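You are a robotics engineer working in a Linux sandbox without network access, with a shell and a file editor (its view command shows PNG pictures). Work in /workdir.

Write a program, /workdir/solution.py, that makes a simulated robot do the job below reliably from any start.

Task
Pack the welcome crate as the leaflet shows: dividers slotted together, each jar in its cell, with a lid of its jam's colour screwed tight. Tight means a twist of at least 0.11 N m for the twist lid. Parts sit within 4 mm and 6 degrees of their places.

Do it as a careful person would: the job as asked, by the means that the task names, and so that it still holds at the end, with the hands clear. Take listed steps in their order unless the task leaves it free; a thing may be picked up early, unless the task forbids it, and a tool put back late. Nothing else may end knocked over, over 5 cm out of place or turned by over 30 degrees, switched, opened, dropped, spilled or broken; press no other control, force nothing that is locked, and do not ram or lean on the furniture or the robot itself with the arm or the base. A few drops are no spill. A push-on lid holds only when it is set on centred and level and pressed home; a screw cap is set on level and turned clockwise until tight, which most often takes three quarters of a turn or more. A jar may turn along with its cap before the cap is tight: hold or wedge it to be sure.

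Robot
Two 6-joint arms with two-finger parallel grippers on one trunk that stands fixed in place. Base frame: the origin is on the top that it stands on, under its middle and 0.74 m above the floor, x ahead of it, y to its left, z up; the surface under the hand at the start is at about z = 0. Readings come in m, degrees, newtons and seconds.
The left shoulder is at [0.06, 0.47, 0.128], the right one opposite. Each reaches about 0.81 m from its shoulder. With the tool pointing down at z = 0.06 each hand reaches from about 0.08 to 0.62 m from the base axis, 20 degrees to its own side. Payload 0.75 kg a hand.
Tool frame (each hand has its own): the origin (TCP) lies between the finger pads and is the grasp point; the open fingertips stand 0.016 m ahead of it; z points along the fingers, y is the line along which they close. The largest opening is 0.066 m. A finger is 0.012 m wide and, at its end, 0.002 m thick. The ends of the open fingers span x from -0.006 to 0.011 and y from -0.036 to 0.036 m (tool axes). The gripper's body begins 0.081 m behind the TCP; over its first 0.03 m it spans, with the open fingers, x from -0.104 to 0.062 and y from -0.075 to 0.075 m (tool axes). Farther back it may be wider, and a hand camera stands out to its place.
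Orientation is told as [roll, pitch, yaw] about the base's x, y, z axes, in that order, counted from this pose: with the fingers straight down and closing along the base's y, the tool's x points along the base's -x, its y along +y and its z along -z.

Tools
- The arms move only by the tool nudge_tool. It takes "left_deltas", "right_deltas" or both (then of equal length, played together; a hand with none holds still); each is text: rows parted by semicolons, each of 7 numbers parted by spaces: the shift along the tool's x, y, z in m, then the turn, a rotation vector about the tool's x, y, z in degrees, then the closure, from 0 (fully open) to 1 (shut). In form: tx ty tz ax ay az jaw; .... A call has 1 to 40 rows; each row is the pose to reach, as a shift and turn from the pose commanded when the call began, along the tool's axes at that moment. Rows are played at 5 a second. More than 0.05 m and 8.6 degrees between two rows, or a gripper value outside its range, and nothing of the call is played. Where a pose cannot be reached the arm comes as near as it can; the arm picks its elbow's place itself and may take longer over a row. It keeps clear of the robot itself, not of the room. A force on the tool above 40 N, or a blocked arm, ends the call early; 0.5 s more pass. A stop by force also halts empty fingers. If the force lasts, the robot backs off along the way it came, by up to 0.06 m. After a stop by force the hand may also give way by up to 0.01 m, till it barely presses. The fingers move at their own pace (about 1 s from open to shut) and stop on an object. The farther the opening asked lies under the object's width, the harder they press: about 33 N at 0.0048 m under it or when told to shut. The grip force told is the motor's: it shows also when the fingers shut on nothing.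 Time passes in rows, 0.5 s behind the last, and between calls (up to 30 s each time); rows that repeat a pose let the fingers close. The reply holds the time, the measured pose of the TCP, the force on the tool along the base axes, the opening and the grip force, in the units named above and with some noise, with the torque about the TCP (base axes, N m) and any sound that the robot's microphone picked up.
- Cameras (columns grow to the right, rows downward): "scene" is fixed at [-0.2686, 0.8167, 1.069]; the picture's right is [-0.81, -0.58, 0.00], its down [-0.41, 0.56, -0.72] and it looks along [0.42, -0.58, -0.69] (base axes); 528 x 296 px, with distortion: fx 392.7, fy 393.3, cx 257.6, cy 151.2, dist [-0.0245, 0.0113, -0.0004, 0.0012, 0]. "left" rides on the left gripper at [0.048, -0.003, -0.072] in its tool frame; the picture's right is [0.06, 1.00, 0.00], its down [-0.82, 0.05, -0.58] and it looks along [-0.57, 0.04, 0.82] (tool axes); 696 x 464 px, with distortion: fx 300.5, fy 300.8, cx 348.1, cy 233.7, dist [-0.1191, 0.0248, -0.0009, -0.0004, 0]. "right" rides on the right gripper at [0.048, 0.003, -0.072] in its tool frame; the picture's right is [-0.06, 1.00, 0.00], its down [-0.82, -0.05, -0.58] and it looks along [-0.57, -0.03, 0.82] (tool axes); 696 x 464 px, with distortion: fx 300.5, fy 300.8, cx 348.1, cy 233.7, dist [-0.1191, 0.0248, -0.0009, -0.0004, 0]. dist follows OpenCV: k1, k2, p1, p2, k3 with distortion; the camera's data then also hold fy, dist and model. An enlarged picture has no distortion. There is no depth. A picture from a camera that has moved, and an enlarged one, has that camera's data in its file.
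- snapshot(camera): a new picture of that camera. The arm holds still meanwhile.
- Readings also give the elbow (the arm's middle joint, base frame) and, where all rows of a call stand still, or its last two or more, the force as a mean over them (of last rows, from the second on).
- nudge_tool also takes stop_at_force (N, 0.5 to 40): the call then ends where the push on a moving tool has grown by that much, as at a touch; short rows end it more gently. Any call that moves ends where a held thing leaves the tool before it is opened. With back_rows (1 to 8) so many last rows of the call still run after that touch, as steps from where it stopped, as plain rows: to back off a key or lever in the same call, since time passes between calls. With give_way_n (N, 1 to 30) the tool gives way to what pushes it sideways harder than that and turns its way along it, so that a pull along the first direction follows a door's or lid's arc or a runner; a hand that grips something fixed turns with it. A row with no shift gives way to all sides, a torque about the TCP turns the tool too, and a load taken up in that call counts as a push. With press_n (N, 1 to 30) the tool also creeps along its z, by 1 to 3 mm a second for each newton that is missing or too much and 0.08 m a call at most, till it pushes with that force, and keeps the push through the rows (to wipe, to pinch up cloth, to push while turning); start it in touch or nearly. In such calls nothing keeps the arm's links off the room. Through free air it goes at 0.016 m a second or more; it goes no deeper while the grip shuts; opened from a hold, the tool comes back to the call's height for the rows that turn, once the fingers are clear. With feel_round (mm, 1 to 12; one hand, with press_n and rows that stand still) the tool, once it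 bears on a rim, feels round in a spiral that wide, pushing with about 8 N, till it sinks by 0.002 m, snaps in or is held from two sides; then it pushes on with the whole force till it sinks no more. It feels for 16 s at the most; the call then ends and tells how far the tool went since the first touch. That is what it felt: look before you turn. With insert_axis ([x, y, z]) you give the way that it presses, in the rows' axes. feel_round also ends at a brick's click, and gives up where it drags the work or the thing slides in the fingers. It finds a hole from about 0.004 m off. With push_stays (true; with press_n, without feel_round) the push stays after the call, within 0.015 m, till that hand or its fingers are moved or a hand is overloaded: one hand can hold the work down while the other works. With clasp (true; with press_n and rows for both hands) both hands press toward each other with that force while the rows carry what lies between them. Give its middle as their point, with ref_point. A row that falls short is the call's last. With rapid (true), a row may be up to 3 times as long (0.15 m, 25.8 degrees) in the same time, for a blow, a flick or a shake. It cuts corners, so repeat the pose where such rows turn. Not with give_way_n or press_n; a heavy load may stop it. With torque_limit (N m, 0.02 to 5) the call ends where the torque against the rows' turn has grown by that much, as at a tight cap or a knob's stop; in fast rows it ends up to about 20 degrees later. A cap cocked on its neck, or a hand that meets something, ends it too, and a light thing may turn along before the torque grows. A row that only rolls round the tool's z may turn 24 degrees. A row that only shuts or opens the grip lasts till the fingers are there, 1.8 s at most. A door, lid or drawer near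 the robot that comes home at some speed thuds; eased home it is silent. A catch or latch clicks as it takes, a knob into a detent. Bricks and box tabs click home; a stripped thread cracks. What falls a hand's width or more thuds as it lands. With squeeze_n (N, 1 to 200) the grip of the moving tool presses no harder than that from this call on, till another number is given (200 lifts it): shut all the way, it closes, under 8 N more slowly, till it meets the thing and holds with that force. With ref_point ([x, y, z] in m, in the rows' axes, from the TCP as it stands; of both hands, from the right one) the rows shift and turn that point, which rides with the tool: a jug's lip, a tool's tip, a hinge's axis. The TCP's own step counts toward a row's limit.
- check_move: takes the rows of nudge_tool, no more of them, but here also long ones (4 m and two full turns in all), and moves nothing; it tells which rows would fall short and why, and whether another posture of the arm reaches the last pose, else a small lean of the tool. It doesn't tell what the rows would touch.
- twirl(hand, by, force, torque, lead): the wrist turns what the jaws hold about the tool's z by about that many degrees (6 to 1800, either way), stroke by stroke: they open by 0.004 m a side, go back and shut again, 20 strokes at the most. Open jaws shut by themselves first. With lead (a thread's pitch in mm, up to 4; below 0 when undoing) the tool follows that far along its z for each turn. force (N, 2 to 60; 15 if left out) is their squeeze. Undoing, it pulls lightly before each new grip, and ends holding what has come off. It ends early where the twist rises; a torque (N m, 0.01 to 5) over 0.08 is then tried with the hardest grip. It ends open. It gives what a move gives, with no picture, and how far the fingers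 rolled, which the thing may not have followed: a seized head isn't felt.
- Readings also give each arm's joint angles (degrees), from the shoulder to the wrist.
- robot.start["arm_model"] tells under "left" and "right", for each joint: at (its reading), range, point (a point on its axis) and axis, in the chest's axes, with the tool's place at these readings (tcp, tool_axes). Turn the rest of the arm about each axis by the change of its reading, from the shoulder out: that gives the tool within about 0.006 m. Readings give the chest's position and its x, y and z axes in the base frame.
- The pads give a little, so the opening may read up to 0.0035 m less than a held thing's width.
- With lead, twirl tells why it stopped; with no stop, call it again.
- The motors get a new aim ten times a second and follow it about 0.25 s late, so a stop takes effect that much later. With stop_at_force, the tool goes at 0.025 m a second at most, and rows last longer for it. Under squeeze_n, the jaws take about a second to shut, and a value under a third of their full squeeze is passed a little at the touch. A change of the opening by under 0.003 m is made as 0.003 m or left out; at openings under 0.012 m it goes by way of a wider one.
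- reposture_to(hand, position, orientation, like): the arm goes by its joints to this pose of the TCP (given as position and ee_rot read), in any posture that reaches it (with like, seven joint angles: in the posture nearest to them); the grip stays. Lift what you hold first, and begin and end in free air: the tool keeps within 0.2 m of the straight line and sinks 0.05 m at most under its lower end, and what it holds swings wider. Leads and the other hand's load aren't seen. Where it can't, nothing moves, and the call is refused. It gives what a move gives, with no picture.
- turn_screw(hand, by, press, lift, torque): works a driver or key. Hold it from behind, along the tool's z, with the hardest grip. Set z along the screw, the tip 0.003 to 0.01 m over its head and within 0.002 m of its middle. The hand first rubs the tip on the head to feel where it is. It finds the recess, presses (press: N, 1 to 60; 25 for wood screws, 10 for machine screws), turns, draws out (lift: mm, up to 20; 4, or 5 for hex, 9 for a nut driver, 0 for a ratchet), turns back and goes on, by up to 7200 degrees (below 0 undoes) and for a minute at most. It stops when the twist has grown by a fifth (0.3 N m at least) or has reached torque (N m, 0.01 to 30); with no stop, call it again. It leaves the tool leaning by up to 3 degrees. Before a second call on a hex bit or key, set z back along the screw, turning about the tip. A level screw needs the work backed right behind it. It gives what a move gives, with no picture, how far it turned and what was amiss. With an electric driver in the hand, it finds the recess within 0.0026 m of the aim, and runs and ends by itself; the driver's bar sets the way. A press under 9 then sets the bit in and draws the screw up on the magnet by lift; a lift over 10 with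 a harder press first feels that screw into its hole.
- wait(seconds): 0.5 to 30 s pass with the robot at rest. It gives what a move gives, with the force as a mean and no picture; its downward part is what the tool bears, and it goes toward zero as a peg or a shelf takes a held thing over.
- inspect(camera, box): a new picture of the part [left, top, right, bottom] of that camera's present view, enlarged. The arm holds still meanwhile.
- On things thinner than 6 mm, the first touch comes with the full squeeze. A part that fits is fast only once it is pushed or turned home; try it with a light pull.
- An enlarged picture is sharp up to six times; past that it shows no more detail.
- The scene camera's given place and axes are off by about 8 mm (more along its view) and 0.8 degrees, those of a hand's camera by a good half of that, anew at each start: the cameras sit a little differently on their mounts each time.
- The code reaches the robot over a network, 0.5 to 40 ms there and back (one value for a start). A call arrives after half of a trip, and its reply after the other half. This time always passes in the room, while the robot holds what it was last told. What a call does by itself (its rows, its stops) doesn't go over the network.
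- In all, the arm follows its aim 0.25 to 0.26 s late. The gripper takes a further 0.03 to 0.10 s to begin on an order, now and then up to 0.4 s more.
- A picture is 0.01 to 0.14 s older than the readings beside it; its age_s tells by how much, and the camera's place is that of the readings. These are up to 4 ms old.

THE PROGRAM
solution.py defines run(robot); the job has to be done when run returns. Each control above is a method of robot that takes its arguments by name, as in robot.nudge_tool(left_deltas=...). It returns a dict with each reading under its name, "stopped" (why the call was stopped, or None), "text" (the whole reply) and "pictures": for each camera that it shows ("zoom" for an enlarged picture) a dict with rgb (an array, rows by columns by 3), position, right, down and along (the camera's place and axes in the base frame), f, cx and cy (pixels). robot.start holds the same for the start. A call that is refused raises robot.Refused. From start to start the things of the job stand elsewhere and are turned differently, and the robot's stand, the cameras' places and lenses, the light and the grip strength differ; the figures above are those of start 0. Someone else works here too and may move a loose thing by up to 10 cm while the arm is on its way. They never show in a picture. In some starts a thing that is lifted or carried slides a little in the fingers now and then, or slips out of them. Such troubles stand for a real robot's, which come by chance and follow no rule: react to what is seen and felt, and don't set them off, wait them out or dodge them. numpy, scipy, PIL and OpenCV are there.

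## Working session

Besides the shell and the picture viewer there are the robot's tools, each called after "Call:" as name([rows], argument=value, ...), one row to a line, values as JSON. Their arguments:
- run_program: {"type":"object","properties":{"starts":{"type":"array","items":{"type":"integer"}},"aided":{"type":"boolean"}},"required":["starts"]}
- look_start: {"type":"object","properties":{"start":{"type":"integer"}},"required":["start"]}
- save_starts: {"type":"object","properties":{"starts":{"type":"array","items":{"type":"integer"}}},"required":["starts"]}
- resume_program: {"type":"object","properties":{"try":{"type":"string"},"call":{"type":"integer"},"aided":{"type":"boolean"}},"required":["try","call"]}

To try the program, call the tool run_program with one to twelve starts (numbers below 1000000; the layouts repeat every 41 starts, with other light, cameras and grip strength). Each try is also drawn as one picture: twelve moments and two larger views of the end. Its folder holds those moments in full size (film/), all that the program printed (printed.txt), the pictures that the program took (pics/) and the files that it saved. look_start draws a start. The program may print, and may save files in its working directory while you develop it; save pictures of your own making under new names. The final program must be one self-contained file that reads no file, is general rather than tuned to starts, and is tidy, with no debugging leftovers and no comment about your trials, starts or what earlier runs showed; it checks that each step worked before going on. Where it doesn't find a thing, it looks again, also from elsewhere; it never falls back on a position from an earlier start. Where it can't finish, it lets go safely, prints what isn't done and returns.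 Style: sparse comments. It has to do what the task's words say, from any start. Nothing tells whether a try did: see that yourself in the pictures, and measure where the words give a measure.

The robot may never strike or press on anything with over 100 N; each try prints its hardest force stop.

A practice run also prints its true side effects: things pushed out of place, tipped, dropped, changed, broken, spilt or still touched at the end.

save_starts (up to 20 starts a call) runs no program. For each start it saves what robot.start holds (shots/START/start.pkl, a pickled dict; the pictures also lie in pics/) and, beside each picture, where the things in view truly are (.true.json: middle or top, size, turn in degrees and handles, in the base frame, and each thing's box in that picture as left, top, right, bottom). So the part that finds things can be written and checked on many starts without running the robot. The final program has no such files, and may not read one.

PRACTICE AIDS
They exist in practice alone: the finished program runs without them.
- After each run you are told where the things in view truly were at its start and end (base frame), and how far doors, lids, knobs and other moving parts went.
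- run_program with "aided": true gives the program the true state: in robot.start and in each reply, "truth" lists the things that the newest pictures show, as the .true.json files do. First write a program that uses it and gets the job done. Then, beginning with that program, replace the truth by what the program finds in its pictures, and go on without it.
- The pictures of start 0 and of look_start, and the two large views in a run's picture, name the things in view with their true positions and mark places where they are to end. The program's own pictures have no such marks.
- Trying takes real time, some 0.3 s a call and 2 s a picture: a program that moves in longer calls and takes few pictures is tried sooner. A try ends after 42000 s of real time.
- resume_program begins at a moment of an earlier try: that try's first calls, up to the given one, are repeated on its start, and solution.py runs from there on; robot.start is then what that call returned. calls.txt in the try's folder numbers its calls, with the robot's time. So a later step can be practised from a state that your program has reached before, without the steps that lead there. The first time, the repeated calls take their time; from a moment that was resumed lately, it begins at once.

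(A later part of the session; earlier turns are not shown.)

```bash
cd /workdir && cat src/80_packer.py && cat src/00_head.py && cat src/10_arm.py
```

```text
# ---------------------------------------------------------------- the job

ATTEMPTS = 10


class Packer(Handler):
    """Goes through the leaflet's steps, and takes up again any that did not work."""

    def __init__(self, robot):
        super().__init__(robot)
        self.staged_at, self.loose_lid, self.unchecked = None, None, None

    def open_cells(self, kind, jam):
        return [cell for cell in CELLS[jam] if cell not in getattr(self.contents, kind + "s")]

    def missing(self):
        names = [kind for kind in ("crate", "rack")[:1 + bool(self.stock.holds)] if not self.world.of(kind)]
        held = self.hold and (self.hold.shape.kind, self.hold.shape.colour)
        for kind, jam in product(("jar", "lid"), JAMS):
            known = self.world.of(kind, jam) + self.world.of(f"tipped {kind}", jam)
            if len(known) + (held in ((kind, jam), (f"tipped {kind}", jam))) < len(self.open_cells(kind, jam)):
                names.append(f"{jam} {kind}")
        return names

    def take_stock(self):
        self.search(self.missing)
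        if self.missing():
            raise Trouble("not found: " + ", ".join(self.missing()))

    def stage_crate(self):
        """Slide the crate to where the arms can work in it, unless it stands well enough."""
        crate = self.crate
        if self.staged_at is not None and norm(difference(crate.pose, self.staged_at) * [1, 1, 0, 0, 0, .1]) < 0.03:
            return
        if not self.contents.jars:
            facings = np.array([crate.pose, crate.pose @ flat(0, 0, np.pi)])
            crate.pose = facings[self.staging_costs(facings).argmin()]
        plan = self.plan_drag()
        note("stage", crate.place, yaw_of(crate.pose) / DEG, self.staging_costs(crate.pose[None]), plan and (plan[0].arm.name, plan[1][:2, 3], yaw_of(plan[1]) / DEG, len(plan[2])))  #D
        if plan:
            grasp, goal, blockers = plan
            if blockers and self.hold:
                return
            for thing in blockers:
                self.take(thing, self.plan_round(thing, None)[0])
                self.set_aside(self.arms, line(crate.pose, goal, 0.02))
            self.drag(grasp, goal)
        self.staged_at = crate.pose

    def pack_divider(self, place):
        if not self.hold:
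            self.take_divider(place)
        self.unchecked = self.hold, self.insert_divider(place)
        self.contents.dividers.append(place)

    def fetch(self, kind, jam):
        """Get a jar or lid into a hand that can bring it to a cell; that cell."""
        for _ in range(6):
            if self.hold:
                shape = self.hold.shape
                wanted = (shape.kind, shape.colour) == (kind, jam)
                cells = sorted(self.open_cells(kind, jam), key=lambda cell: cell != self.hold.cell)
                if wanted and self.goes_straight(self.hold, shape, cells[0]):
                    return cells[0]
                self.set_aside(self.takers(cells[0]) if wanted else self.arms)
            if self.world.of("tipped jar"):
                self.take_tipped(self.only("tipped jar"))
                continue
            costs = self.pairing_costs(self.crate.pose[None], kind, jam)
            pairs = min(costs, key=lambda pairs: costs[pairs][0])
            thing, cell = max(pairs, key=lambda pair: self.world.things.index(pair[0]))
            grasp = self.plan_round(thing, cell)[0]
            grasp.cell = cell
            self.take(thing, grasp)
        raise Trouble(f"no hand can bring the {jam} {kind} to its cell")

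    def pack_jar(self, jam):
        cell = self.fetch("jar", jam)
        self.unchecked = self.hold, self.insert_jar(cell)
        self.contents.jars.append(cell)

    def pack_lid(self, jam):
        cell = self.fetch("lid", jam)
        grasp = self.hold
        self.loose_lid = grasp.arm, *self.screw_on(cell)
        self.unchecked = grasp, flat(*cell)
        self.contents.lids.append(cell)

    def tighten_lid(self):
        self.tighten(*self.loose_lid)
        self.loose_lid = None

    def check(self):
        """Look whether the part put in last sits in its place, and take it up again if not."""
        grasp, seat = self.unchecked
        grasp.arm.jaw = 0.0
        looks = (self.overview(grasp.arm, self.crate, choice) for choice in range(4))
        sits = any(sits_at(view, grasp.shape, crate @ seat) for view, crate in looks)
        self.unchecked = None
        if not sits:
            getattr(self.contents, grasp.shape.kind + "s").pop()
            self.room.forget(self.crate.place, 0.3, 30)
            if grasp.shape.kind == "divider":
                grasp.knocks += 1
                self.lift(grasp, grasp.shape, self.grab(self.crate, grasp, "divider", seat), 0.075)
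            raise Trouble(f"the {grasp.shape.kind} does not sit in its place")

    def steps(self):
        """What is left to do, in the leaflet's order."""
        steps = [("tightening the lid", self.tighten_lid)] * bool(self.loose_lid)
        steps += [("checking the last part", self.check)] * bool(self.unchecked)
        steps += [("long divider" if length == LONG else "short divider", self.pack_divider, place)
                  for length, place in DIVIDER_PLACES[len(self.contents.dividers):]]
        steps += [(f"{jam} jar", self.pack_jar, jam) for jam in JAMS for _ in self.open_cells("jar", jam)]
        return steps + [(f"{jam} lid", self.pack_lid, jam) for jam in JAMS for _ in self.open_cells("lid", jam)]

    def attempt(self, name, step, *arguments):
        try:
            step(*arguments)
            return True
        except Trouble as trouble:
            print(f"{name}: {trouble}")
            note("TROUBLE", name, trouble)  #D
            if self.hold and not self.hold.arm.held_width:
                self.room.forget(self.hold.arm.hand[:3, 3], 0.2, 30)
                self.hold = None
            return False

    def advance(self, step, *arguments):
        self.take_stock()
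        if not self.unchecked:
            self.stage_crate()
        step(*arguments)

    def pack(self):
        failures, left = 0, len(self.steps())
        while self.steps() and failures < ATTEMPTS:
            name, *step = self.steps()[0]
            note("=====", name, "t", self.link.last["clock"]); self.unchecked or checkpoint(self)  #D
            failures += not self.attempt(name, self.advance, *step)
            if len(self.steps()) < left:
                note("done", true_crate())  #D
                failures, left, self.tried = 0, len(self.steps()), []

    def finish(self):
        """Put down what is still held, and take the hands away."""
        for _ in range(5):
            if self.hold:
                self.attempt("putting down", self.set_aside, self.arms)
        for arm in self.arms:
            self.attempt("parking", self.park, arm)


def run(robot):
    packer = Packer(robot)
    if any(packer.attempt("looking round", packer.survey) for _ in range(2)):
        packer.pack()
    packer.finish()
    undone = [name for name, *_ in packer.steps()]
    print("Not done: " + ", ".join(undone) if undone else "The crate is packed.")
"""Pack the welcome crate: dividers, jars by colour, then lids screwed tight.

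The hand cameras calibrate the arms on the things they see, and every grasp and
insertion is aimed from a fresh picture and checked afterwards.
"""
from copy import copy
from itertools import permutations, product

import cv2
import numpy as np
from scipy.spatial.transform import Rotation

MM = 1e-3
DEG = np.pi / 180
EX, EY, EZ = np.eye(3)


# ---------------------------------------------------------------- geometry

def turn(vector):
    return cv2.Rodrigues(np.asarray(vector, float))[0]


def turn_vector(R):
    axis = np.array([R[2, 1] - R[1, 2], R[0, 2] - R[2, 0], R[1, 0] - R[0, 1]]) / 2
    sine, cosine = norm(axis), (np.trace(R) - 1) / 2
    if cosine < -0.9:
        return Rotation.from_matrix(R).as_rotvec()
    return axis * (np.arctan2(sine, cosine) / sine if sine > 1e-12 else 1)


def rx(a):
    c, s = np.cos(a), np.sin(a)
    return np.array([[1, 0, 0], [0, c, -s], [0, s, c]])


def ry(a):
    c, s = np.cos(a), np.sin(a)
    return np.array([[c, 0, s], [0, 1, 0], [-s, 0, c]])


def rz(a):
    c, s = np.cos(a), np.sin(a)
    return np.array([[c, -s, 0], [s, c, 0], [0, 0, 1]])


def pose(p=(0, 0, 0), R=np.eye(3)):
    T = np.eye(4)
    T[:3, :3], T[:3, 3] = R, p
    return T


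def flat(x, y, yaw=0.0, z=0.0):
    return pose((x, y, z), rz(yaw))


def inverse(T):
    return pose(-T[:3, :3].T @ T[:3, 3], T[:3, :3].T)


def apply(T, points):
    return np.asarray(points) @ T[:3, :3].T + T[:3, 3]


def shifted(T, step):
    return pose(T[:3, 3] + step, T[:3, :3])


def raised(T, height):
    return shifted(T, EZ * height)


def backed(T, distance):
    return shifted(T, -T[:3, 2] * distance)


def nudged(T, twist):
    """T shifted by twist[:3] and turned about its own origin by twist[3:]."""
    return pose(T[:3, 3] + twist[:3], turn(twist[3:]) @ T[:3, :3])


def difference(A, B):
    """The twist that takes B to A."""
    return np.r_[A[:3, 3] - B[:3, 3], turn_vector(A[:3, :3] @ B[:3, :3].T)]


def wrap(angle, period=2 * np.pi):
    return (angle + period / 2) % period - period / 2


def yaw_of(T):
    return np.arctan2(T[1, 0] - T[0, 1], T[0, 0] + T[1, 1])


def tilt_of(T):
    return np.arccos(np.clip(T[2, 2], -1, 1))


def norm(v):
    return np.linalg.norm(v, axis=-1)


def unit(v):
    return v / (norm(v)[..., None] + 1e-12)


def apart(A, B):
    return norm(A[:2, 3] - B[:2, 3])


def corners(low, high):
    return np.array(list(product(*zip(low, high))), float)


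# ---------------------------------------------------------------- arms

UPPER_ARM, UPPER_BEND = np.hypot(0.05955, 0.3), np.arctan2(0.05955, 0.3)
FOREARM, HAND, STRETCH = 0.3, 0.1998, 0.601
TOOL = np.array([[0, 0, 1.], [0, 1, 0], [-1, 0, 0]])
DOWN = np.diag([-1., 1, -1])
JOINT_LOW = np.array([-170, -98, 24, -120, 12, -168]) * DEG
JOINT_HIGH = np.array([170, 66, 172, 120, 121, 168]) * DEG
STIFFNESS = np.array([80, 130, 225, 65, 72, 12.])
STILL = np.array([.04, .06, .05, .1, .1, .1]) * DEG
OPEN = 0.066
TIP = 0.016

# Calibration of an arm: joint offsets, sag of shoulder and elbow, shift of the base,
# the camera's shift and turn on the hand, and the tilt of the base.
OFFSET, SAG, BASE, MOUNT, TILT = slice(0, 6), slice(6, 8), slice(8, 11), slice(11, 17), slice(17, 19)
CALIBRATION_SPREAD = np.r_[np.array([1, .4, .5, 3, 1.5, 3, .4, .6]) * DEG, [1.5 * MM, 1.5 * MM, 1 * MM],
                           [5 * MM] * 3, [0.4 * DEG] * 3, [0.35 * DEG] * 2]


class Trouble(Exception):
    """A step did not work out."""


class Slipped(Trouble):
    """What the hand held has left it."""


def hand_down(yaw, lean=0.0):
    """Tool axes with the fingers down, leaning by a turn about their closing line."""
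    return rz(yaw) @ ry(-lean) @ DOWN


def line(start, goal, step=0.025):
    twist = difference(goal, start)
    count = int(max(norm(twist[:3]) / step, norm(twist[3:]) / (6 * DEG)) + 0.98)
    return [nudged(start, twist * k / count) for k in range(1, count + 1)] or [goal]


def yaw_and_swing(R):
    yaw = yaw_of(R @ DOWN)
    return yaw, turn_vector(rz(-yaw) @ R @ DOWN)


class Arm:
    """One arm. Poses are true ones; joint angles are as the motors read them."""

    def __init__(self, link, name):
        self.link, self.name = link, name
        self.side = 1 if name == "right" else -1
        self.shoulder = np.add(link.start["arm_model"][name]["point"][1],
                               link.start["chest position"])
        self.calibration = np.zeros(len(CALIBRATION_SPREAD))
        self.mount = inverse(self.reading()) @ camera_pose(link.start["pictures"][name])
        self.aim, self.adrift = self.reading(), True
        self.jaw = 0.0
        self.empty()

    def empty(self):
        self.held_width, self.load, self.carried = 0.0, 0.0, np.zeros((0, 3))

    def chain(self, q):
        heading = rz(q[0])
        elbow = self.shoulder + heading @ ry(q[1] + UPPER_BEND)[:, 2] * UPPER_ARM
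        forearm = heading @ ry(q[1] + q[2] - np.pi / 2)
        wrist = elbow + forearm[:, 0] * FOREARM
        R = forearm @ rx(q[3]) @ ry(q[4]) @ rx(q[5]) @ TOOL
        return elbow, wrist, pose(wrist + R[:, 2] * HAND, R)

    def forward(self, q):
        return self.chain(q)[2]

    def backward(self, T):
        w = T[:3, 3] - T[:3, 2] * HAND - self.shoulder
        heading, r = np.arctan2(w[1], w[0]), np.hypot(w[0], w[1])
        d = np.hypot(r, w[2])
        c = np.clip((UPPER_ARM ** 2 + d * d - FOREARM ** 2) / (2 * UPPER_ARM * d), -1, 1)
        upper = np.pi / 2 - np.arctan2(w[2], r) - np.arccos(c)
        pitch = np.arctan2(UPPER_ARM * np.cos(upper) - w[2], r - UPPER_ARM * np.sin(upper))
        M = (rz(heading) @ ry(pitch)).T @ T[:3, :3] @ TOOL.T
        return np.array([heading, upper - UPPER_BEND, pitch + np.pi / 2 - upper + UPPER_BEND,
                         np.arctan2(M[1, 0], -M[2, 0]), np.arccos(np.clip(M[0, 0], -1, 1)),
                         np.arctan2(M[0, 1], M[0, 2])])

    def jacobian(self, q):
        T = self.forward(q)
        return np.array([difference(self.forward(q + d), T) / 1e-6 for d in np.eye(6) * 1e-6]).T

    def joint_error(self, q, calibration):
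        fore = np.sin(q[1] + q[2])
        upper = np.sin(q[1] + UPPER_BEND)
        error = calibration[OFFSET].copy()
        error[1:3] += calibration[SAG] * [0.55 * upper + 0.45 * fore - 0.7, fore - 0.9]
        return error

    def footing(self, calibration):
        """The move from where the base is said to be to where it is."""
        foot, R = self.shoulder * [1, 1, 0], turn([*calibration[TILT], 0])
        return pose(foot - R @ foot + calibration[BASE], R)

    def hand_at(self, q, calibration=None):
        c = self.calibration if calibration is None else calibration
        return self.footing(c) @ self.forward(q + self.joint_error(q, c))

    def camera_on_hand(self, calibration=None):
        return nudged(self.mount, (self.calibration if calibration is None else calibration)[MOUNT])

    def camera_at(self, q, calibration=None):
        return self.hand_at(q, calibration) @ self.camera_on_hand(calibration)

    def camera_slope(self, q):
        """How the camera's pose at q follows each entry of the calibration."""
        camera = self.camera_at(q)
        return np.array([difference(self.camera_at(q, self.calibration + d), camera) / 1e-6
                         for d in np.eye(len(self.calibration)) * 1e-6]).T

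    def joints_for(self, T):
        q = self.backward(inverse(self.footing(self.calibration)) @ T)
        return q - self.joint_error(q, self.calibration)

    def margin(self, T):
        """The least angle that any joint has left at T; negative when out of reach."""
        q = self.joints_for(T)
        return min((q - JOINT_LOW).min(), (JOINT_HIGH - q).min())

    def slack(self, wrists):
        return STRETCH - norm(wrists - self.shoulder)

    def within_reach(self, T, spare=2 * MM):
        """T, drawn toward the shoulder as far as it takes to reach it."""
        inward = -rz(self.heading(T[:3, 3]))[:, 0]
        for step in np.arange(0, 0.25, 0.003):
            if self.slack(backed(T, HAND)[:3, 3] + inward * step) > spare:
                return shifted(T, inward * step)
        return T

    def rising(self, T, height):
        return [self.within_reach(P) for P in line(T, raised(T, max(height, 0)), 0.02)]

    def heading(self, point):
        return np.arctan2(point[1] - self.shoulder[1], point[0] - self.shoulder[0])

    def value(self, key):
        return self.link.last[f"{self.name}_{key}"]

    def reading(self):
        R = Rotation.from_euler("xyz", self.value("ee_rot"), degrees=True).as_matrix()
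        return pose(self.value("position"), R @ DOWN)

    @property
    def q(self):
        return self.backward(self.reading())

    @property
    def hand(self):
        return self.hand_at(self.q)

    @property
    def width(self):
        return self.value("grip_width")

    def yield_under(self, q, force):
        """How far the joints' aims must lead for the hand to push with this force."""
        return self.jacobian(q)[:3].T @ force / STIFFNESS

    def aim_for(self, q, step, force=None):
        """The aim that brings the joints to q against friction, after the given step."""
        reach = norm((self.forward(q)[:3, 3] - self.shoulder)[:2])
        rising = np.array([-.15, .15, -.15, -.25, -.25, -.2]) * DEG
        falling = np.array([.17, .3 + 4.8 * reach, .8, .25, .25, .25]) * DEG
        aim = q - (rising + falling) / 2 + (falling - rising) / 2 * np.tanh(step / STILL / 2)
        force = EZ * self.load + (0 if force is None else force)
        return aim + self.yield_under(q, force) if force.any() else aim

    def resync(self):
        """Go by the joints to about the present pose, which makes the commanded pose known."""
        q = self.joints_for(self.within_reach(self.hand, 0.025))
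        aim = self.forward(self.aim_for(q, q - self.q))
        like = np.insert(self.backward(aim) / DEG * [self.side, 1, 1, self.side, 1, self.side], 2, 0)
        angles = Rotation.from_matrix(aim[:3, :3] @ DOWN).as_euler("xyz", degrees=True)
        self.link.call("reposture_to", hand=self.name, position=aim[:3, 3].tolist(),
                       orientation=angles.tolist(), like=like.tolist())
        self.aim, self.adrift = aim, False

    def rows(self, poses):
        steps = [inverse(self.aim) @ T for T in poses]
        rows = [[*S[:3, 3], *turn_vector(S[:3, :3]) / DEG, self.jaw] for S in steps]
        return {f"{self.name}_deltas": ";".join(" ".join(f"{x:.6f}" for x in row) for row in rows)}

    def may_follow(self, poses):
        """Whether the robot would let the hand go this way."""
        poses = [self.forward(self.joints_for(T)) for T in poses[::-1 - len(poses) // 40][::-1]]
        return "would fall short" not in self.link.call("check_move", **self.rows(poses))["text"]

    def play(self, aims, **options):
        """Send the joints through these aims, a row for each. False if that was cut short."""
        poses, before = [], self.backward(self.aim)
        for aim in aims:
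            step = difference(self.forward(aim), self.forward(before))
            count = int(max(norm(step[:3]) / 0.044, norm(step[3:]) / (7.8 * DEG))) + 1
            poses += [self.forward(before + (aim - before) * k / count) for k in range(1, count + 1)]
            before = aim
        for first in range(0, len(poses), 40):
            part = poses[first:first + 40]
            reply = self.link.call("nudge_tool", **self.rows(part), **options)
            cut_short = bool(reply["stopped"]) or "hand out of reach" in reply["text"]
            if cut_short:
                note("CUT", [l for l in reply["text"].split("\n") if "stopped" in l or "of reach" in l], self.hand[:3, 3] * 1e3)  #D
            self.aim = self.forward(self.aim_for(self.q, np.zeros(6))) if cut_short else part[-1]
            self.adrift |= cut_short
            if self.width < self.held_width * 0.6:
                self.empty()
                raise Slipped("it slipped out of the fingers")
            if cut_short:
                return False
        return True

    def follow(self, poses, force=None, **options):
        aims, before = [], self.q
        for T in poses:
            q = self.joints_for(T)
            aims.append(self.aim_for(q, q - before, force))
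            before = q
        return self.play(aims, **options)

    def press(self, poses, force):
        """Follow the poses while bearing down with this force, turning clockwise if at all."""
        aims = []
        for q in map(self.joints_for, poses):
            step = np.linalg.solve(self.jacobian(q), [0, 0, -2 * MM, 0, 0, -DEG])
            aims.append(self.aim_for(q, step, -EZ * force))
        return self.play(aims)

    def twist(self):
        """The clockwise torque of the wrist, from its reading and from how far it trails."""
        lag = self.backward(self.aim)[5] - self.q[5]
        return (self.value("ft_torque")[2] + lag * STIFFNESS[5]) / 2

    def arc(self, start, goal):
        """Poses from start to goal, swinging round the shoulder."""
        def polar(T):
            heading = self.heading(T[:3, 3])
            yaw, swing = yaw_and_swing(T[:3, :3])
            roll = self.joints_for(T)[5]
            return np.r_[heading, norm((T[:3, 3] - self.shoulder)[:2]), T[2, 3],
                         wrap(yaw - heading + roll) - roll, swing]
        a, b = polar(start), polar(goal)
        d = np.abs(b - a)
        count = int(max(np.hypot(d[0] * max(a[1], b[1]), norm(d[1:3])) / 0.03,
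                        (abs(b[0] + b[3] - a[0] - a[3]) + norm(d[4:])) / (7 * DEG),
                        d[3] / (10 * DEG))) + 1
        poses = []
        for t in np.arange(1, count + 3) / (count + 2):
            v = a + (b - a) * (0.6 * t + 0.2 * (1 - np.cos(np.pi * t)))
            place = self.shoulder * [1, 1, 0] + rz(v[0]) @ [v[1], 0, v[2]]
            poses.append(pose(place, rz(v[0] + v[3]) @ turn(v[4:]) @ DOWN))
        return poses

    def settle(self, goal, across=0.6 * MM, upright=1.0 * MM, tries=6):
        """Correct until the hand is at goal; a joint that stays short gets more lead."""
        target, lead, before = self.joints_for(goal), np.zeros(6), np.zeros(6)
        for _ in range(tries):
            error, step = difference(goal, self.hand), target - self.q
            if norm(error[:2]) < across and abs(error[2]) < upright and norm(error[3:]) < 0.5 * DEG:
                break
            lead, before = np.where(step * before > 0, np.clip(lead + step, -DEG, DEG), 0), step
            if not self.play([self.aim_for(target, step) + lead] * 2):
                break
        return difference(goal, self.hand)[:3]

    def grip(self, opening, **options):
        """Open or shut the fingers, the hand resting where it is."""
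        self.jaw = float(np.clip(1 - opening / OPEN, 0, 1))
        self.play([self.aim_for(self.q, np.zeros(6))] * 5, **options)
        for _ in range(4):
            before = self.width
            self.link.call("wait", seconds=0.5)
            if abs(self.width - before) < 0.3 * MM:
                break


class Link:
    """The robot, with its latest readings kept."""

    def __init__(self, robot):
        self.robot, self.start, self.last = robot, robot.start, robot.start

    def call(self, name, **arguments):
        try:
            reply = getattr(self.robot, name)(**arguments)
        except self.robot.Refused as refusal:
            raise Trouble(f"{name} was refused: {refusal}") from None
        if "left_position" in reply:
            self.last = reply
        return reply


def camera_pose(picture):
    axes = np.array([picture["right"], picture["down"], picture["along"]], float).T
    u, _, v = np.linalg.svd(axes)
    return pose(picture["position"], u @ v)
```

```bash
cd /workdir && cat src/60_worker.py && cat dev/trace.py dev/ed.py dev/sum.py dev/s1.py dev/resume.py dev/r1.py
```

```text
# ---------------------------------------------------------------- moving and looking

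TRAVEL_HEIGHT, OVERVIEW_HEIGHT = 0.175, 0.2
# Postures of the right arm, mirrored for the left: heading, reach, roll, lean, height.
PARK = (10, .28, 0, 0, .26)
SURVEY = ((10, .25, -110, 0, .28), (20, .33, -45, 12, .3), (45, .36, 0, 8, .3), (60, .36, 35, 0, .26),
          (45, .38, 80, 0, .3), (45, .3, 150, 0, .3))
SEARCH = list(product(range(-45, 91, 15), (.24, .36, .48), range(-150, 151, 50), (0, 18), (.25,)))


def posture(arm, heading, reach, roll, lean, height):
    place = arm.shoulder * [1, 1, 0] + rz(arm.side * heading * DEG) @ [reach, 0, height]
    return pose(place, hand_down(arm.side * (heading + roll) * DEG, lean * DEG))


def shows_gone(view, thing):
    spots = apply(thing.pose, ring(0.012, thing.shape.level, 12)[0])
    return view.shows(spots, view.clear).all() and view.likeness("table", view.pixels(spots)).min() > 0.8


class Worker:
    """Moves one hand at a time over the table and keeps track of what its camera sees."""

    def __init__(self, robot):
        self.link = Link(robot)
        self.arms = [Arm(self.link, name) for name in ("left", "right")]
        self.world = World(self.arms)
        self.room = Room(self.world)
        self.contents, self.stock = Crate(), Rack({1: LONG, 0: SHORT, -1: SHORT})
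        self.parked = set()
        self.sample_view = {arm: View(robot.start["pictures"][arm.name], arm) for arm in self.arms}

    @property
    def crate(self):
        return self.only("crate")

    def only(self, kind):
        if not self.world.of(kind):
            raise Trouble(f"the {kind} is not in sight")
        return self.world.of(kind)[0]

    def shapes(self):
        shapes = [self.contents] + [kind(jam) for kind in (Jar, Lid) for jam in JAMS]
        return shapes + [self.stock] * bool(self.stock.holds)

    def gap(self, poses, points, ignore=()):
        return self.room.gaps(np.concatenate([apply(T, points) for T in poses]), ignore).min()

    def route(self, arm, goal):
        """A way to goal: up, across clear of everything, and down."""
        start = arm.hand
        if apart(start, goal) < 0.012 and norm(difference(goal, start)[3:]) < 8 * DEG:
            return line(start, goal)
        up, down = (arm.rising(T, TRAVEL_HEIGHT - T[2, 3]) for T in (start, goal))
        first, last = up[-1], down[-1]
        points = np.r_[hand_points(arm.width), arm.carried]

        def inner(T):
            place = arm.shoulder * [1, 1, 0] + rz(arm.heading(T[:3, 3])) @ [0.3, 0, 0.22]
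            return pose(place, T[:3, :3] if arm.held_width else hand_down(yaw_and_swing(T[:3, :3])[0]))

        needed = min(0.025, self.gap([first, last], points) - 2 * MM)
        for stops in ([first, last], [first, inner(first), last], [first, inner(last), last],
                      [first, inner(first), inner(last), last]):
            across = [arm.within_reach(T) for a, b in zip(stops, stops[1:]) for T in arm.arc(a, b)]
            if min(map(arm.margin, across)) > -DEG and self.gap(across, points) > needed:
                break
        return up + across + down[-2::-1] + [goal]

    def swing(self, arm):
        """The lean that the hand has to keep for its load to stay upright."""
        return turn(yaw_and_swing(arm.hand[:3, :3])[1]) if arm.held_width else np.eye(3)

    def free_arms(self):
        return [arm for arm in self.arms if not arm.held_width]

    def make_way_for(self, arm):
        for other in self.arms:
            if other is not arm:
                self.park(other)

    def travel(self, arm, goal):
        self.make_way_for(arm)
        self.parked.discard(arm)
        self.go(arm, goal)

    def go(self, arm, goal):
        for _ in range(3):
            if arm.adrift:
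                arm.follow(arm.rising(arm.hand, 0.16 - arm.hand[2, 3]))
                arm.resync()
            if arm.follow(self.route(arm, goal)) and norm(difference(goal, arm.hand)[:3]) < 0.012:
                return
            arm.adrift = True
        raise Trouble(f"the {arm.name} arm could not get to {np.round(goal[:3, 3], 2)}")

    def park(self, arm):
        if arm not in self.parked:
            T = posture(arm, *PARK)
            self.go(arm, pose(T[:3, 3], rz(yaw_of(T @ pose(R=DOWN))) @ self.swing(arm) @ DOWN))
            arm.resync()
            self.parked.add(arm)

    def picture(self, arm):
        """A picture taken with the arm at rest."""
        for _ in range(4):
            before = arm.hand
            self.link.call("wait", seconds=0.5)
            if norm(difference(arm.hand, before) * [1, 1, 1, .2, .2, .2]) < 0.5 * MM:
                break
        return View(self.link.call("snapshot", camera=arm.name)["pictures"][arm.name], arm)

    def survey(self):
        views = []
        for arm in self.arms:
            arm.resync()
            self.park(arm)
        for arm in self.arms:
            for entry in SURVEY:
                self.travel(arm, posture(arm, *entry))
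                views.append(self.picture(arm))
            if not self.world.see_fingers(arm, views[-len(SURVEY):]):
                print(f"The {arm.name} camera shows its fingers badly.")
        self.world.adjust()
        for gate, rounds in ((0.065, 5), (0.025, 4)):
            self.world.things, self.world.slopes = [], {}
            for view in views:
                view.refresh()
                for sighting in sight_all(view, self.shapes()):
                    self.world.add(sighting, gate)
            self.world.adjust(rounds)
        self.world.drop_doubles()
        for view in views:
            view.refresh()
            self.room.take_in(view)
        self.room.find_leaflet()
        note("leaflet", self.room.leaflet_score, self.room.leaflet is not None and self.room.leaflet[:2, 3], [a.calibration[TILT] / DEG for a in self.arms])  #D

    def search(self, missing):
        """Look where the table is least known, until nothing is missing."""
        for number in range(24):
            if not missing():
                return
            if number == 12:
                self.room.forget(np.zeros(2), np.inf, 1)
            worth = cv2.blur(self.room.worth_a_look(), (3, 3))[::3, ::3]
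            wanted = worth.max(-1) > worth.max() / 1000
            spots, worth = GRID[::3, ::3][wanted] + EZ * 0.02, worth[wanted]
            options = []
            for arm, entry in product(self.free_arms(), SEARCH) if len(spots) else ():
                T = posture(arm, *entry)
                if arm.margin(T) > 3 * DEG:
                    view = self.sample_view[arm].moved_to(T)
                    shown = view.shows(spots) & in_range(view, spots, *WELL_SEEN)
                    options.append((worth[shown, quarter_seen_from(view, spots[shown])].sum(), arm, T))
            for _, arm, T in sorted(options, key=lambda option: -option[0]):
                if self.gap([T], hand_points(OPEN)) > 0.04:
                    arm.jaw = 0.0
                    self.travel(arm, T)
                    self.notice(self.picture(arm), missing())
                    note("search", arm.name, T[:3, 3], _)  #D
                    break

    def notice(self, view, missing):
        """Take in the things that the picture shows, and forget those that are gone."""
        self.room.take_in(view)
        shapes = [shape for shape in self.shapes() if not shape.period or shape.kind in missing]
        shapes += [TippedJar(jam) for jam in JAMS if f"{jam} jar" in missing]
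        for sighting in sight_all(view, shapes):
            middle = apply(sighting.pose, EZ * sighting.shape.level)
            others = self.world.of("crate") + self.world.of("jar") * isinstance(sighting.shape, TippedJar)
            if (view.shows([middle], view.clear)[0] and self.room.from_leaflet(middle * [1, 1, 0]) > -0.01
                    and all(from_thing(middle * [1, 1, 0], other) > 0 for other in others)):
                self.world.add(sighting, 0.015)
        for thing in self.world.of("jar") + self.world.of("lid"):
            if in_range(view, thing.place, *WELL_SEEN) and shows_gone(view, thing):
                self.lose(thing)
        self.world.drop_doubles()
        self.world.adjust(1)

    def lose(self, thing):
        note("LOST", thing.kind, thing.colour, thing.place)  #D
        self.world.retire(thing)
        self.room.forget(thing.place, 0.15, 30)

    def unhidden(self, view, thing):
        """The part of the picture in which nothing known stands before the thing."""
        mask = view.clear.copy()
        jars = [t.pose for t in self.world.of("jar") if t is not thing]
        if thing.kind == "crate":
            jars += [thing.pose @ flat(*cell, 0, FLOOR) for cell in self.contents.jars]
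        for T in jars if thing.shape.period else ():
            outline = apply(T, np.r_[ring(0.029, 0.04, 16)[0], ring(0.029, 0.07, 16)[0]])
            if ((outline - view.eye) @ view.camera[:3, 2]).min() > 0.02:
                view.fill(mask, outline, 0)
        return mask

    def measure(self, view, thing, guess=None):
        """Where the picture shows a known thing, or None."""
        guess = thing.pose if guess is None else guess
        clear = self.unhidden(view, thing)
        sighting = Sighting(view, thing.shape, guess, NEARBY, 9 * MM, clear=clear)
        if sighting.agrees < thing.shape.agreement:
            note("poor fit", thing.kind, sighting.agrees, sighting.seen)  #D
            others = [t for t in self.world.of(thing.kind) if t is not thing]
            found = [s.pose for s in sight(view, thing.shape) if apart(s.pose, guess) < 0.14
                     and all(apart(s.pose, t.pose) > 0.02 for t in others)]
            if not found:
                return None
            guess = thing.like(min(found, key=lambda T: apart(T, guess)))
            sighting = Sighting(view, thing.shape, guess, NEARBY, 4 * MM, clear=clear)
            if sighting.agrees < thing.shape.agreement:
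                return None
        miss = thing.miss(sighting.pose)
        note("measure", thing.kind, "%.2f %.2f" % (sighting.agrees, sighting.seen), miss[:3] * 1e3, miss[5] / DEG, "doubt", sighting.doubt[[0, 1, 5]] * [1e3, 1e3, 57])  #D
        if norm(miss[:2]) > 5 * MM or abs(miss[5]) > 2 * DEG:
            self.world.move(thing, thing.like(sighting.pose))
        thing.sightings.append(sighting)
        self.world.adjust(1)
        view.refresh()
        return thing.like(view.camera @ sighting.relative)

    def overview_poses(self, arm, thing):
        """Poses that put a whole end or side of the thing at the top of the picture, best first."""
        options = []
        for quarter in range(4):
            yaw = yaw_of(thing.pose) + quarter * np.pi / 2
            R = rz(yaw) @ self.swing(arm) @ DOWN
            edge = thing.place - rz(yaw)[:, 0] * thing.shape.high[quarter % 2] + EZ * thing.shape.level
            spot = edge - R @ [0.042, 0, 0]
            wanted = pose(spot + R[:, 2] * (OVERVIEW_HEIGHT - spot[2]) / R[2, 2], R)
            T = arm.within_reach(wanted)
            if arm.margin(T) > 0 and self.gap([T], np.r_[hand_points(arm.width), arm.carried]) > 0.02:
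                options.append((apart(T, wanted) * 25 + abs(arm.joints_for(T)[5]) / 2 - quarter % 2, T))
        return [T for _, T in sorted(options, key=lambda option: option[0])]

    def overview(self, arm, thing, choice=0):
        """Look at the whole thing from above: the picture and where it shows the thing."""
        for _ in range(2):
            before, poses = thing.pose, self.overview_poses(arm, thing)
            for T in (poses[choice:] + poses[:choice])[:3]:
                self.travel(arm, T)
                view = self.picture(arm)
                found = self.measure(view, thing)
                if found is not None:
                    break
            else:
                self.lose(thing)
                raise Trouble(f"the {thing.kind} is no longer where it was")
            if apart(found, before) < 0.03:
                break
        return view, found
import pickle, time, traceback
_inner = run
class _Traced:
    def __init__(s, robot):
        s._r = robot; s.Refused = robot.Refused; s.start = robot.start; s.log = [('start', {}, s._strip(robot.start))]
    def _strip(s, r):
        r = dict(r); r['pictures'] = {c: {k: v for k, v in p.items() if k != 'rgb'} for c, p in r.get('pictures', {}).items()}
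        return r
    def __getattr__(s, name):
        def f(**k):
            try: r = getattr(s._r, name)(**k)
            except s.Refused as e:
                s.log.append((name, k, {'refused': str(e)})); raise
            s.log.append((name, k, s._strip(r))); return r
        return f
_T = None; _F = None
def note(*a):
    np.set_printoptions(precision=2, suppress=True, linewidth=200)
    print('[%d]' % (len(_T.log) - 1), *a, file=_F, flush=True)
def truth(name=''):
    for _, _, r in _T.log[::-1]:
        if r.get('truth') is not None: return [t for t in r['truth'] if name in t['name']]
    return []
def true_hold(w, view):
    h = w.hold; P = view.hand @ inverse(h.local); c = apply(P, EZ * h.shape.high[2] / 2)
    T = sorted(truth(h.shape.kind), key=lambda t: norm(t['centre'] - c))
    if not T: return ''
    return 'TRUE %s tilt %s' % (np.round(view.hand[:3, :3].T @ (T[0]['centre'] - c) * 1e3, 1), T[0]['tilt'])
def true_cell(w, cell):
    c = apply(w.crate.pose, (*cell, 0)); T = [t for t in truth() if norm((t['centre'] - c)[:2]) < .02 and t['centre'][2] > .03]
    j = [t for t in T if 'jar' in t['name']]; l = [t for t in T if 'lid' in t['name']]
    if not (j and l): return ''
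    return 'TRUE lid %s t%s jar y%.0f rel %.0f' % (np.round(np.subtract(l[0]['centre'], j[0]['centre']) * 1e3), l[0]['tilt'], j[0]['yaw'], (j[0]['yaw'] - l[0]['yaw']) % 360)
def true_crate():
    c = truth('crate')
    if not c: return ''
    c = c[0]; C = flat(*c['centre'][:2], c['yaw'] * DEG); o = 'TRUE'
    for t in truth():
        if t is not c and norm(np.subtract(t['centre'], c['centre'])[:2]) < .1:
            p = apply(inverse(C), t['centre']) * 1e3; d = 'divider' in t['name']
            o += ' %s(%.0f,%.0f,%.0f%s%s)' % (t['name'][-3:], *p, ' y%.0f' % (wrap((t['yaw'] - c['yaw']) * DEG, np.pi / 2) / DEG) if d else '', ' t%s' % t['tilt'] if t['tilt'] else '')
    return o
import io, base64, zlib
class _P(pickle.Pickler):
    def persistent_id(s, o):
        if isinstance(o, Link): return 'link'
        if isinstance(o, type) and globals().get(o.__name__) is o: return o.__name__
def checkpoint(w):
    f = io.BytesIO(); _P(f, 2).dump(w); open('ck%d.ck' % (len(_T.log) - 1), 'wb').write(zlib.compress(f.getvalue()))
def restore(robot):
    link = Link(robot); u = pickle.Unpickler(io.BytesIO(zlib.decompress(base64.b64decode(_CK))))
    u.persistent_load = lambda k: link if k == 'link' else globals()[k]
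    return u.load()
def run(robot):
    global _T, _F
    _T = _Traced(robot); _F = open('notes.txt', 'w')
    try: _inner(_T)
    except Exception:
        note(traceback.format_exc()); raise
    finally:
        pickle.dump(_T.log, open('log.pkl', 'wb')); _F.close()
import re
def sub(f, a, b, n=1):
    p='/workdir/src/'+f; t=open(p).read()
    assert t.count(a)==n, (f, a[:60], t.count(a))
    open(p,'w').write(t.replace(a,b))
def between(f, a, b, new):
    p='/workdir/src/'+f; t=open(p).read()
    i=t.index(a); j=t.index(b,i+1) if b else len(t)
    open(p,'w').write(t[:i]+new+t[j:])
import sys,re,glob,collections
for f in sorted(glob.glob(f'/workdir/runs/{sys.argv[1]}*/notes.txt')):
    L=open(f).read().split('\n'); name=f.split('/')[-2]
    tr=[l for l in L if 'TROUBLE' in l or 'LOST' in l or 'Error' in l]; cuts=sum('CUT' in l for l in L)
    c=collections.OrderedDict()
    for l in tr: c.setdefault(l[l.find(']')+2:][:90].replace('TROUBLE ',''),[]).append(l[1:l.find(']')])
    p=open(f.replace('notes.txt','printed.txt')).read().strip().split('\n')[-1][:60]
    print(name,p,'| cuts',cuts,'search',sum('] search' in l for l in L),'|','; '.join(f'{k} @{",".join(v[:3])}'+(f' x{len(v)}' if len(v)>3 else '') for k,v in c.items()))
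import sys,re,glob
for f in sorted(glob.glob(f'/workdir/runs/{sys.argv[1]}*/notes.txt')):
    o=''
    for l in open(f):
        if 'lid on' in l:
            m=re.search(r'rel (\d+)',l); r0=int(m.group(1)) if m else 0; o+='\n  '
        m=re.search(r'(run|tighten) (\d+) twist (\S+).*Fz (\S+)(.*rel (\d+))?',l)
        if m and (m.group(1)=='tighten' or int(m.group(2))>215): o+=f" {'R'*(m.group(1)=='run')}{(int(m.group(6) or 0)-r0)%360}:{float(m.group(3))*100:.0f}/{float(m.group(4)):.0f}"
        if '] top' in l: o+=' |'
    print(f.split('/')[-2],o)
def run(robot):
    packer = restore(robot)
    packer.pack(); packer.finish(); print(packer.steps())
def run(robot):
    packer = restore(robot)
    for _ in range(4):
        name, *step = packer.steps()[0]
        note("=====", name)
        if packer.attempt(name, packer.advance, *step) and "check" in name:
            break
    note(true_crate()); print(packer.steps()[0][0])
```

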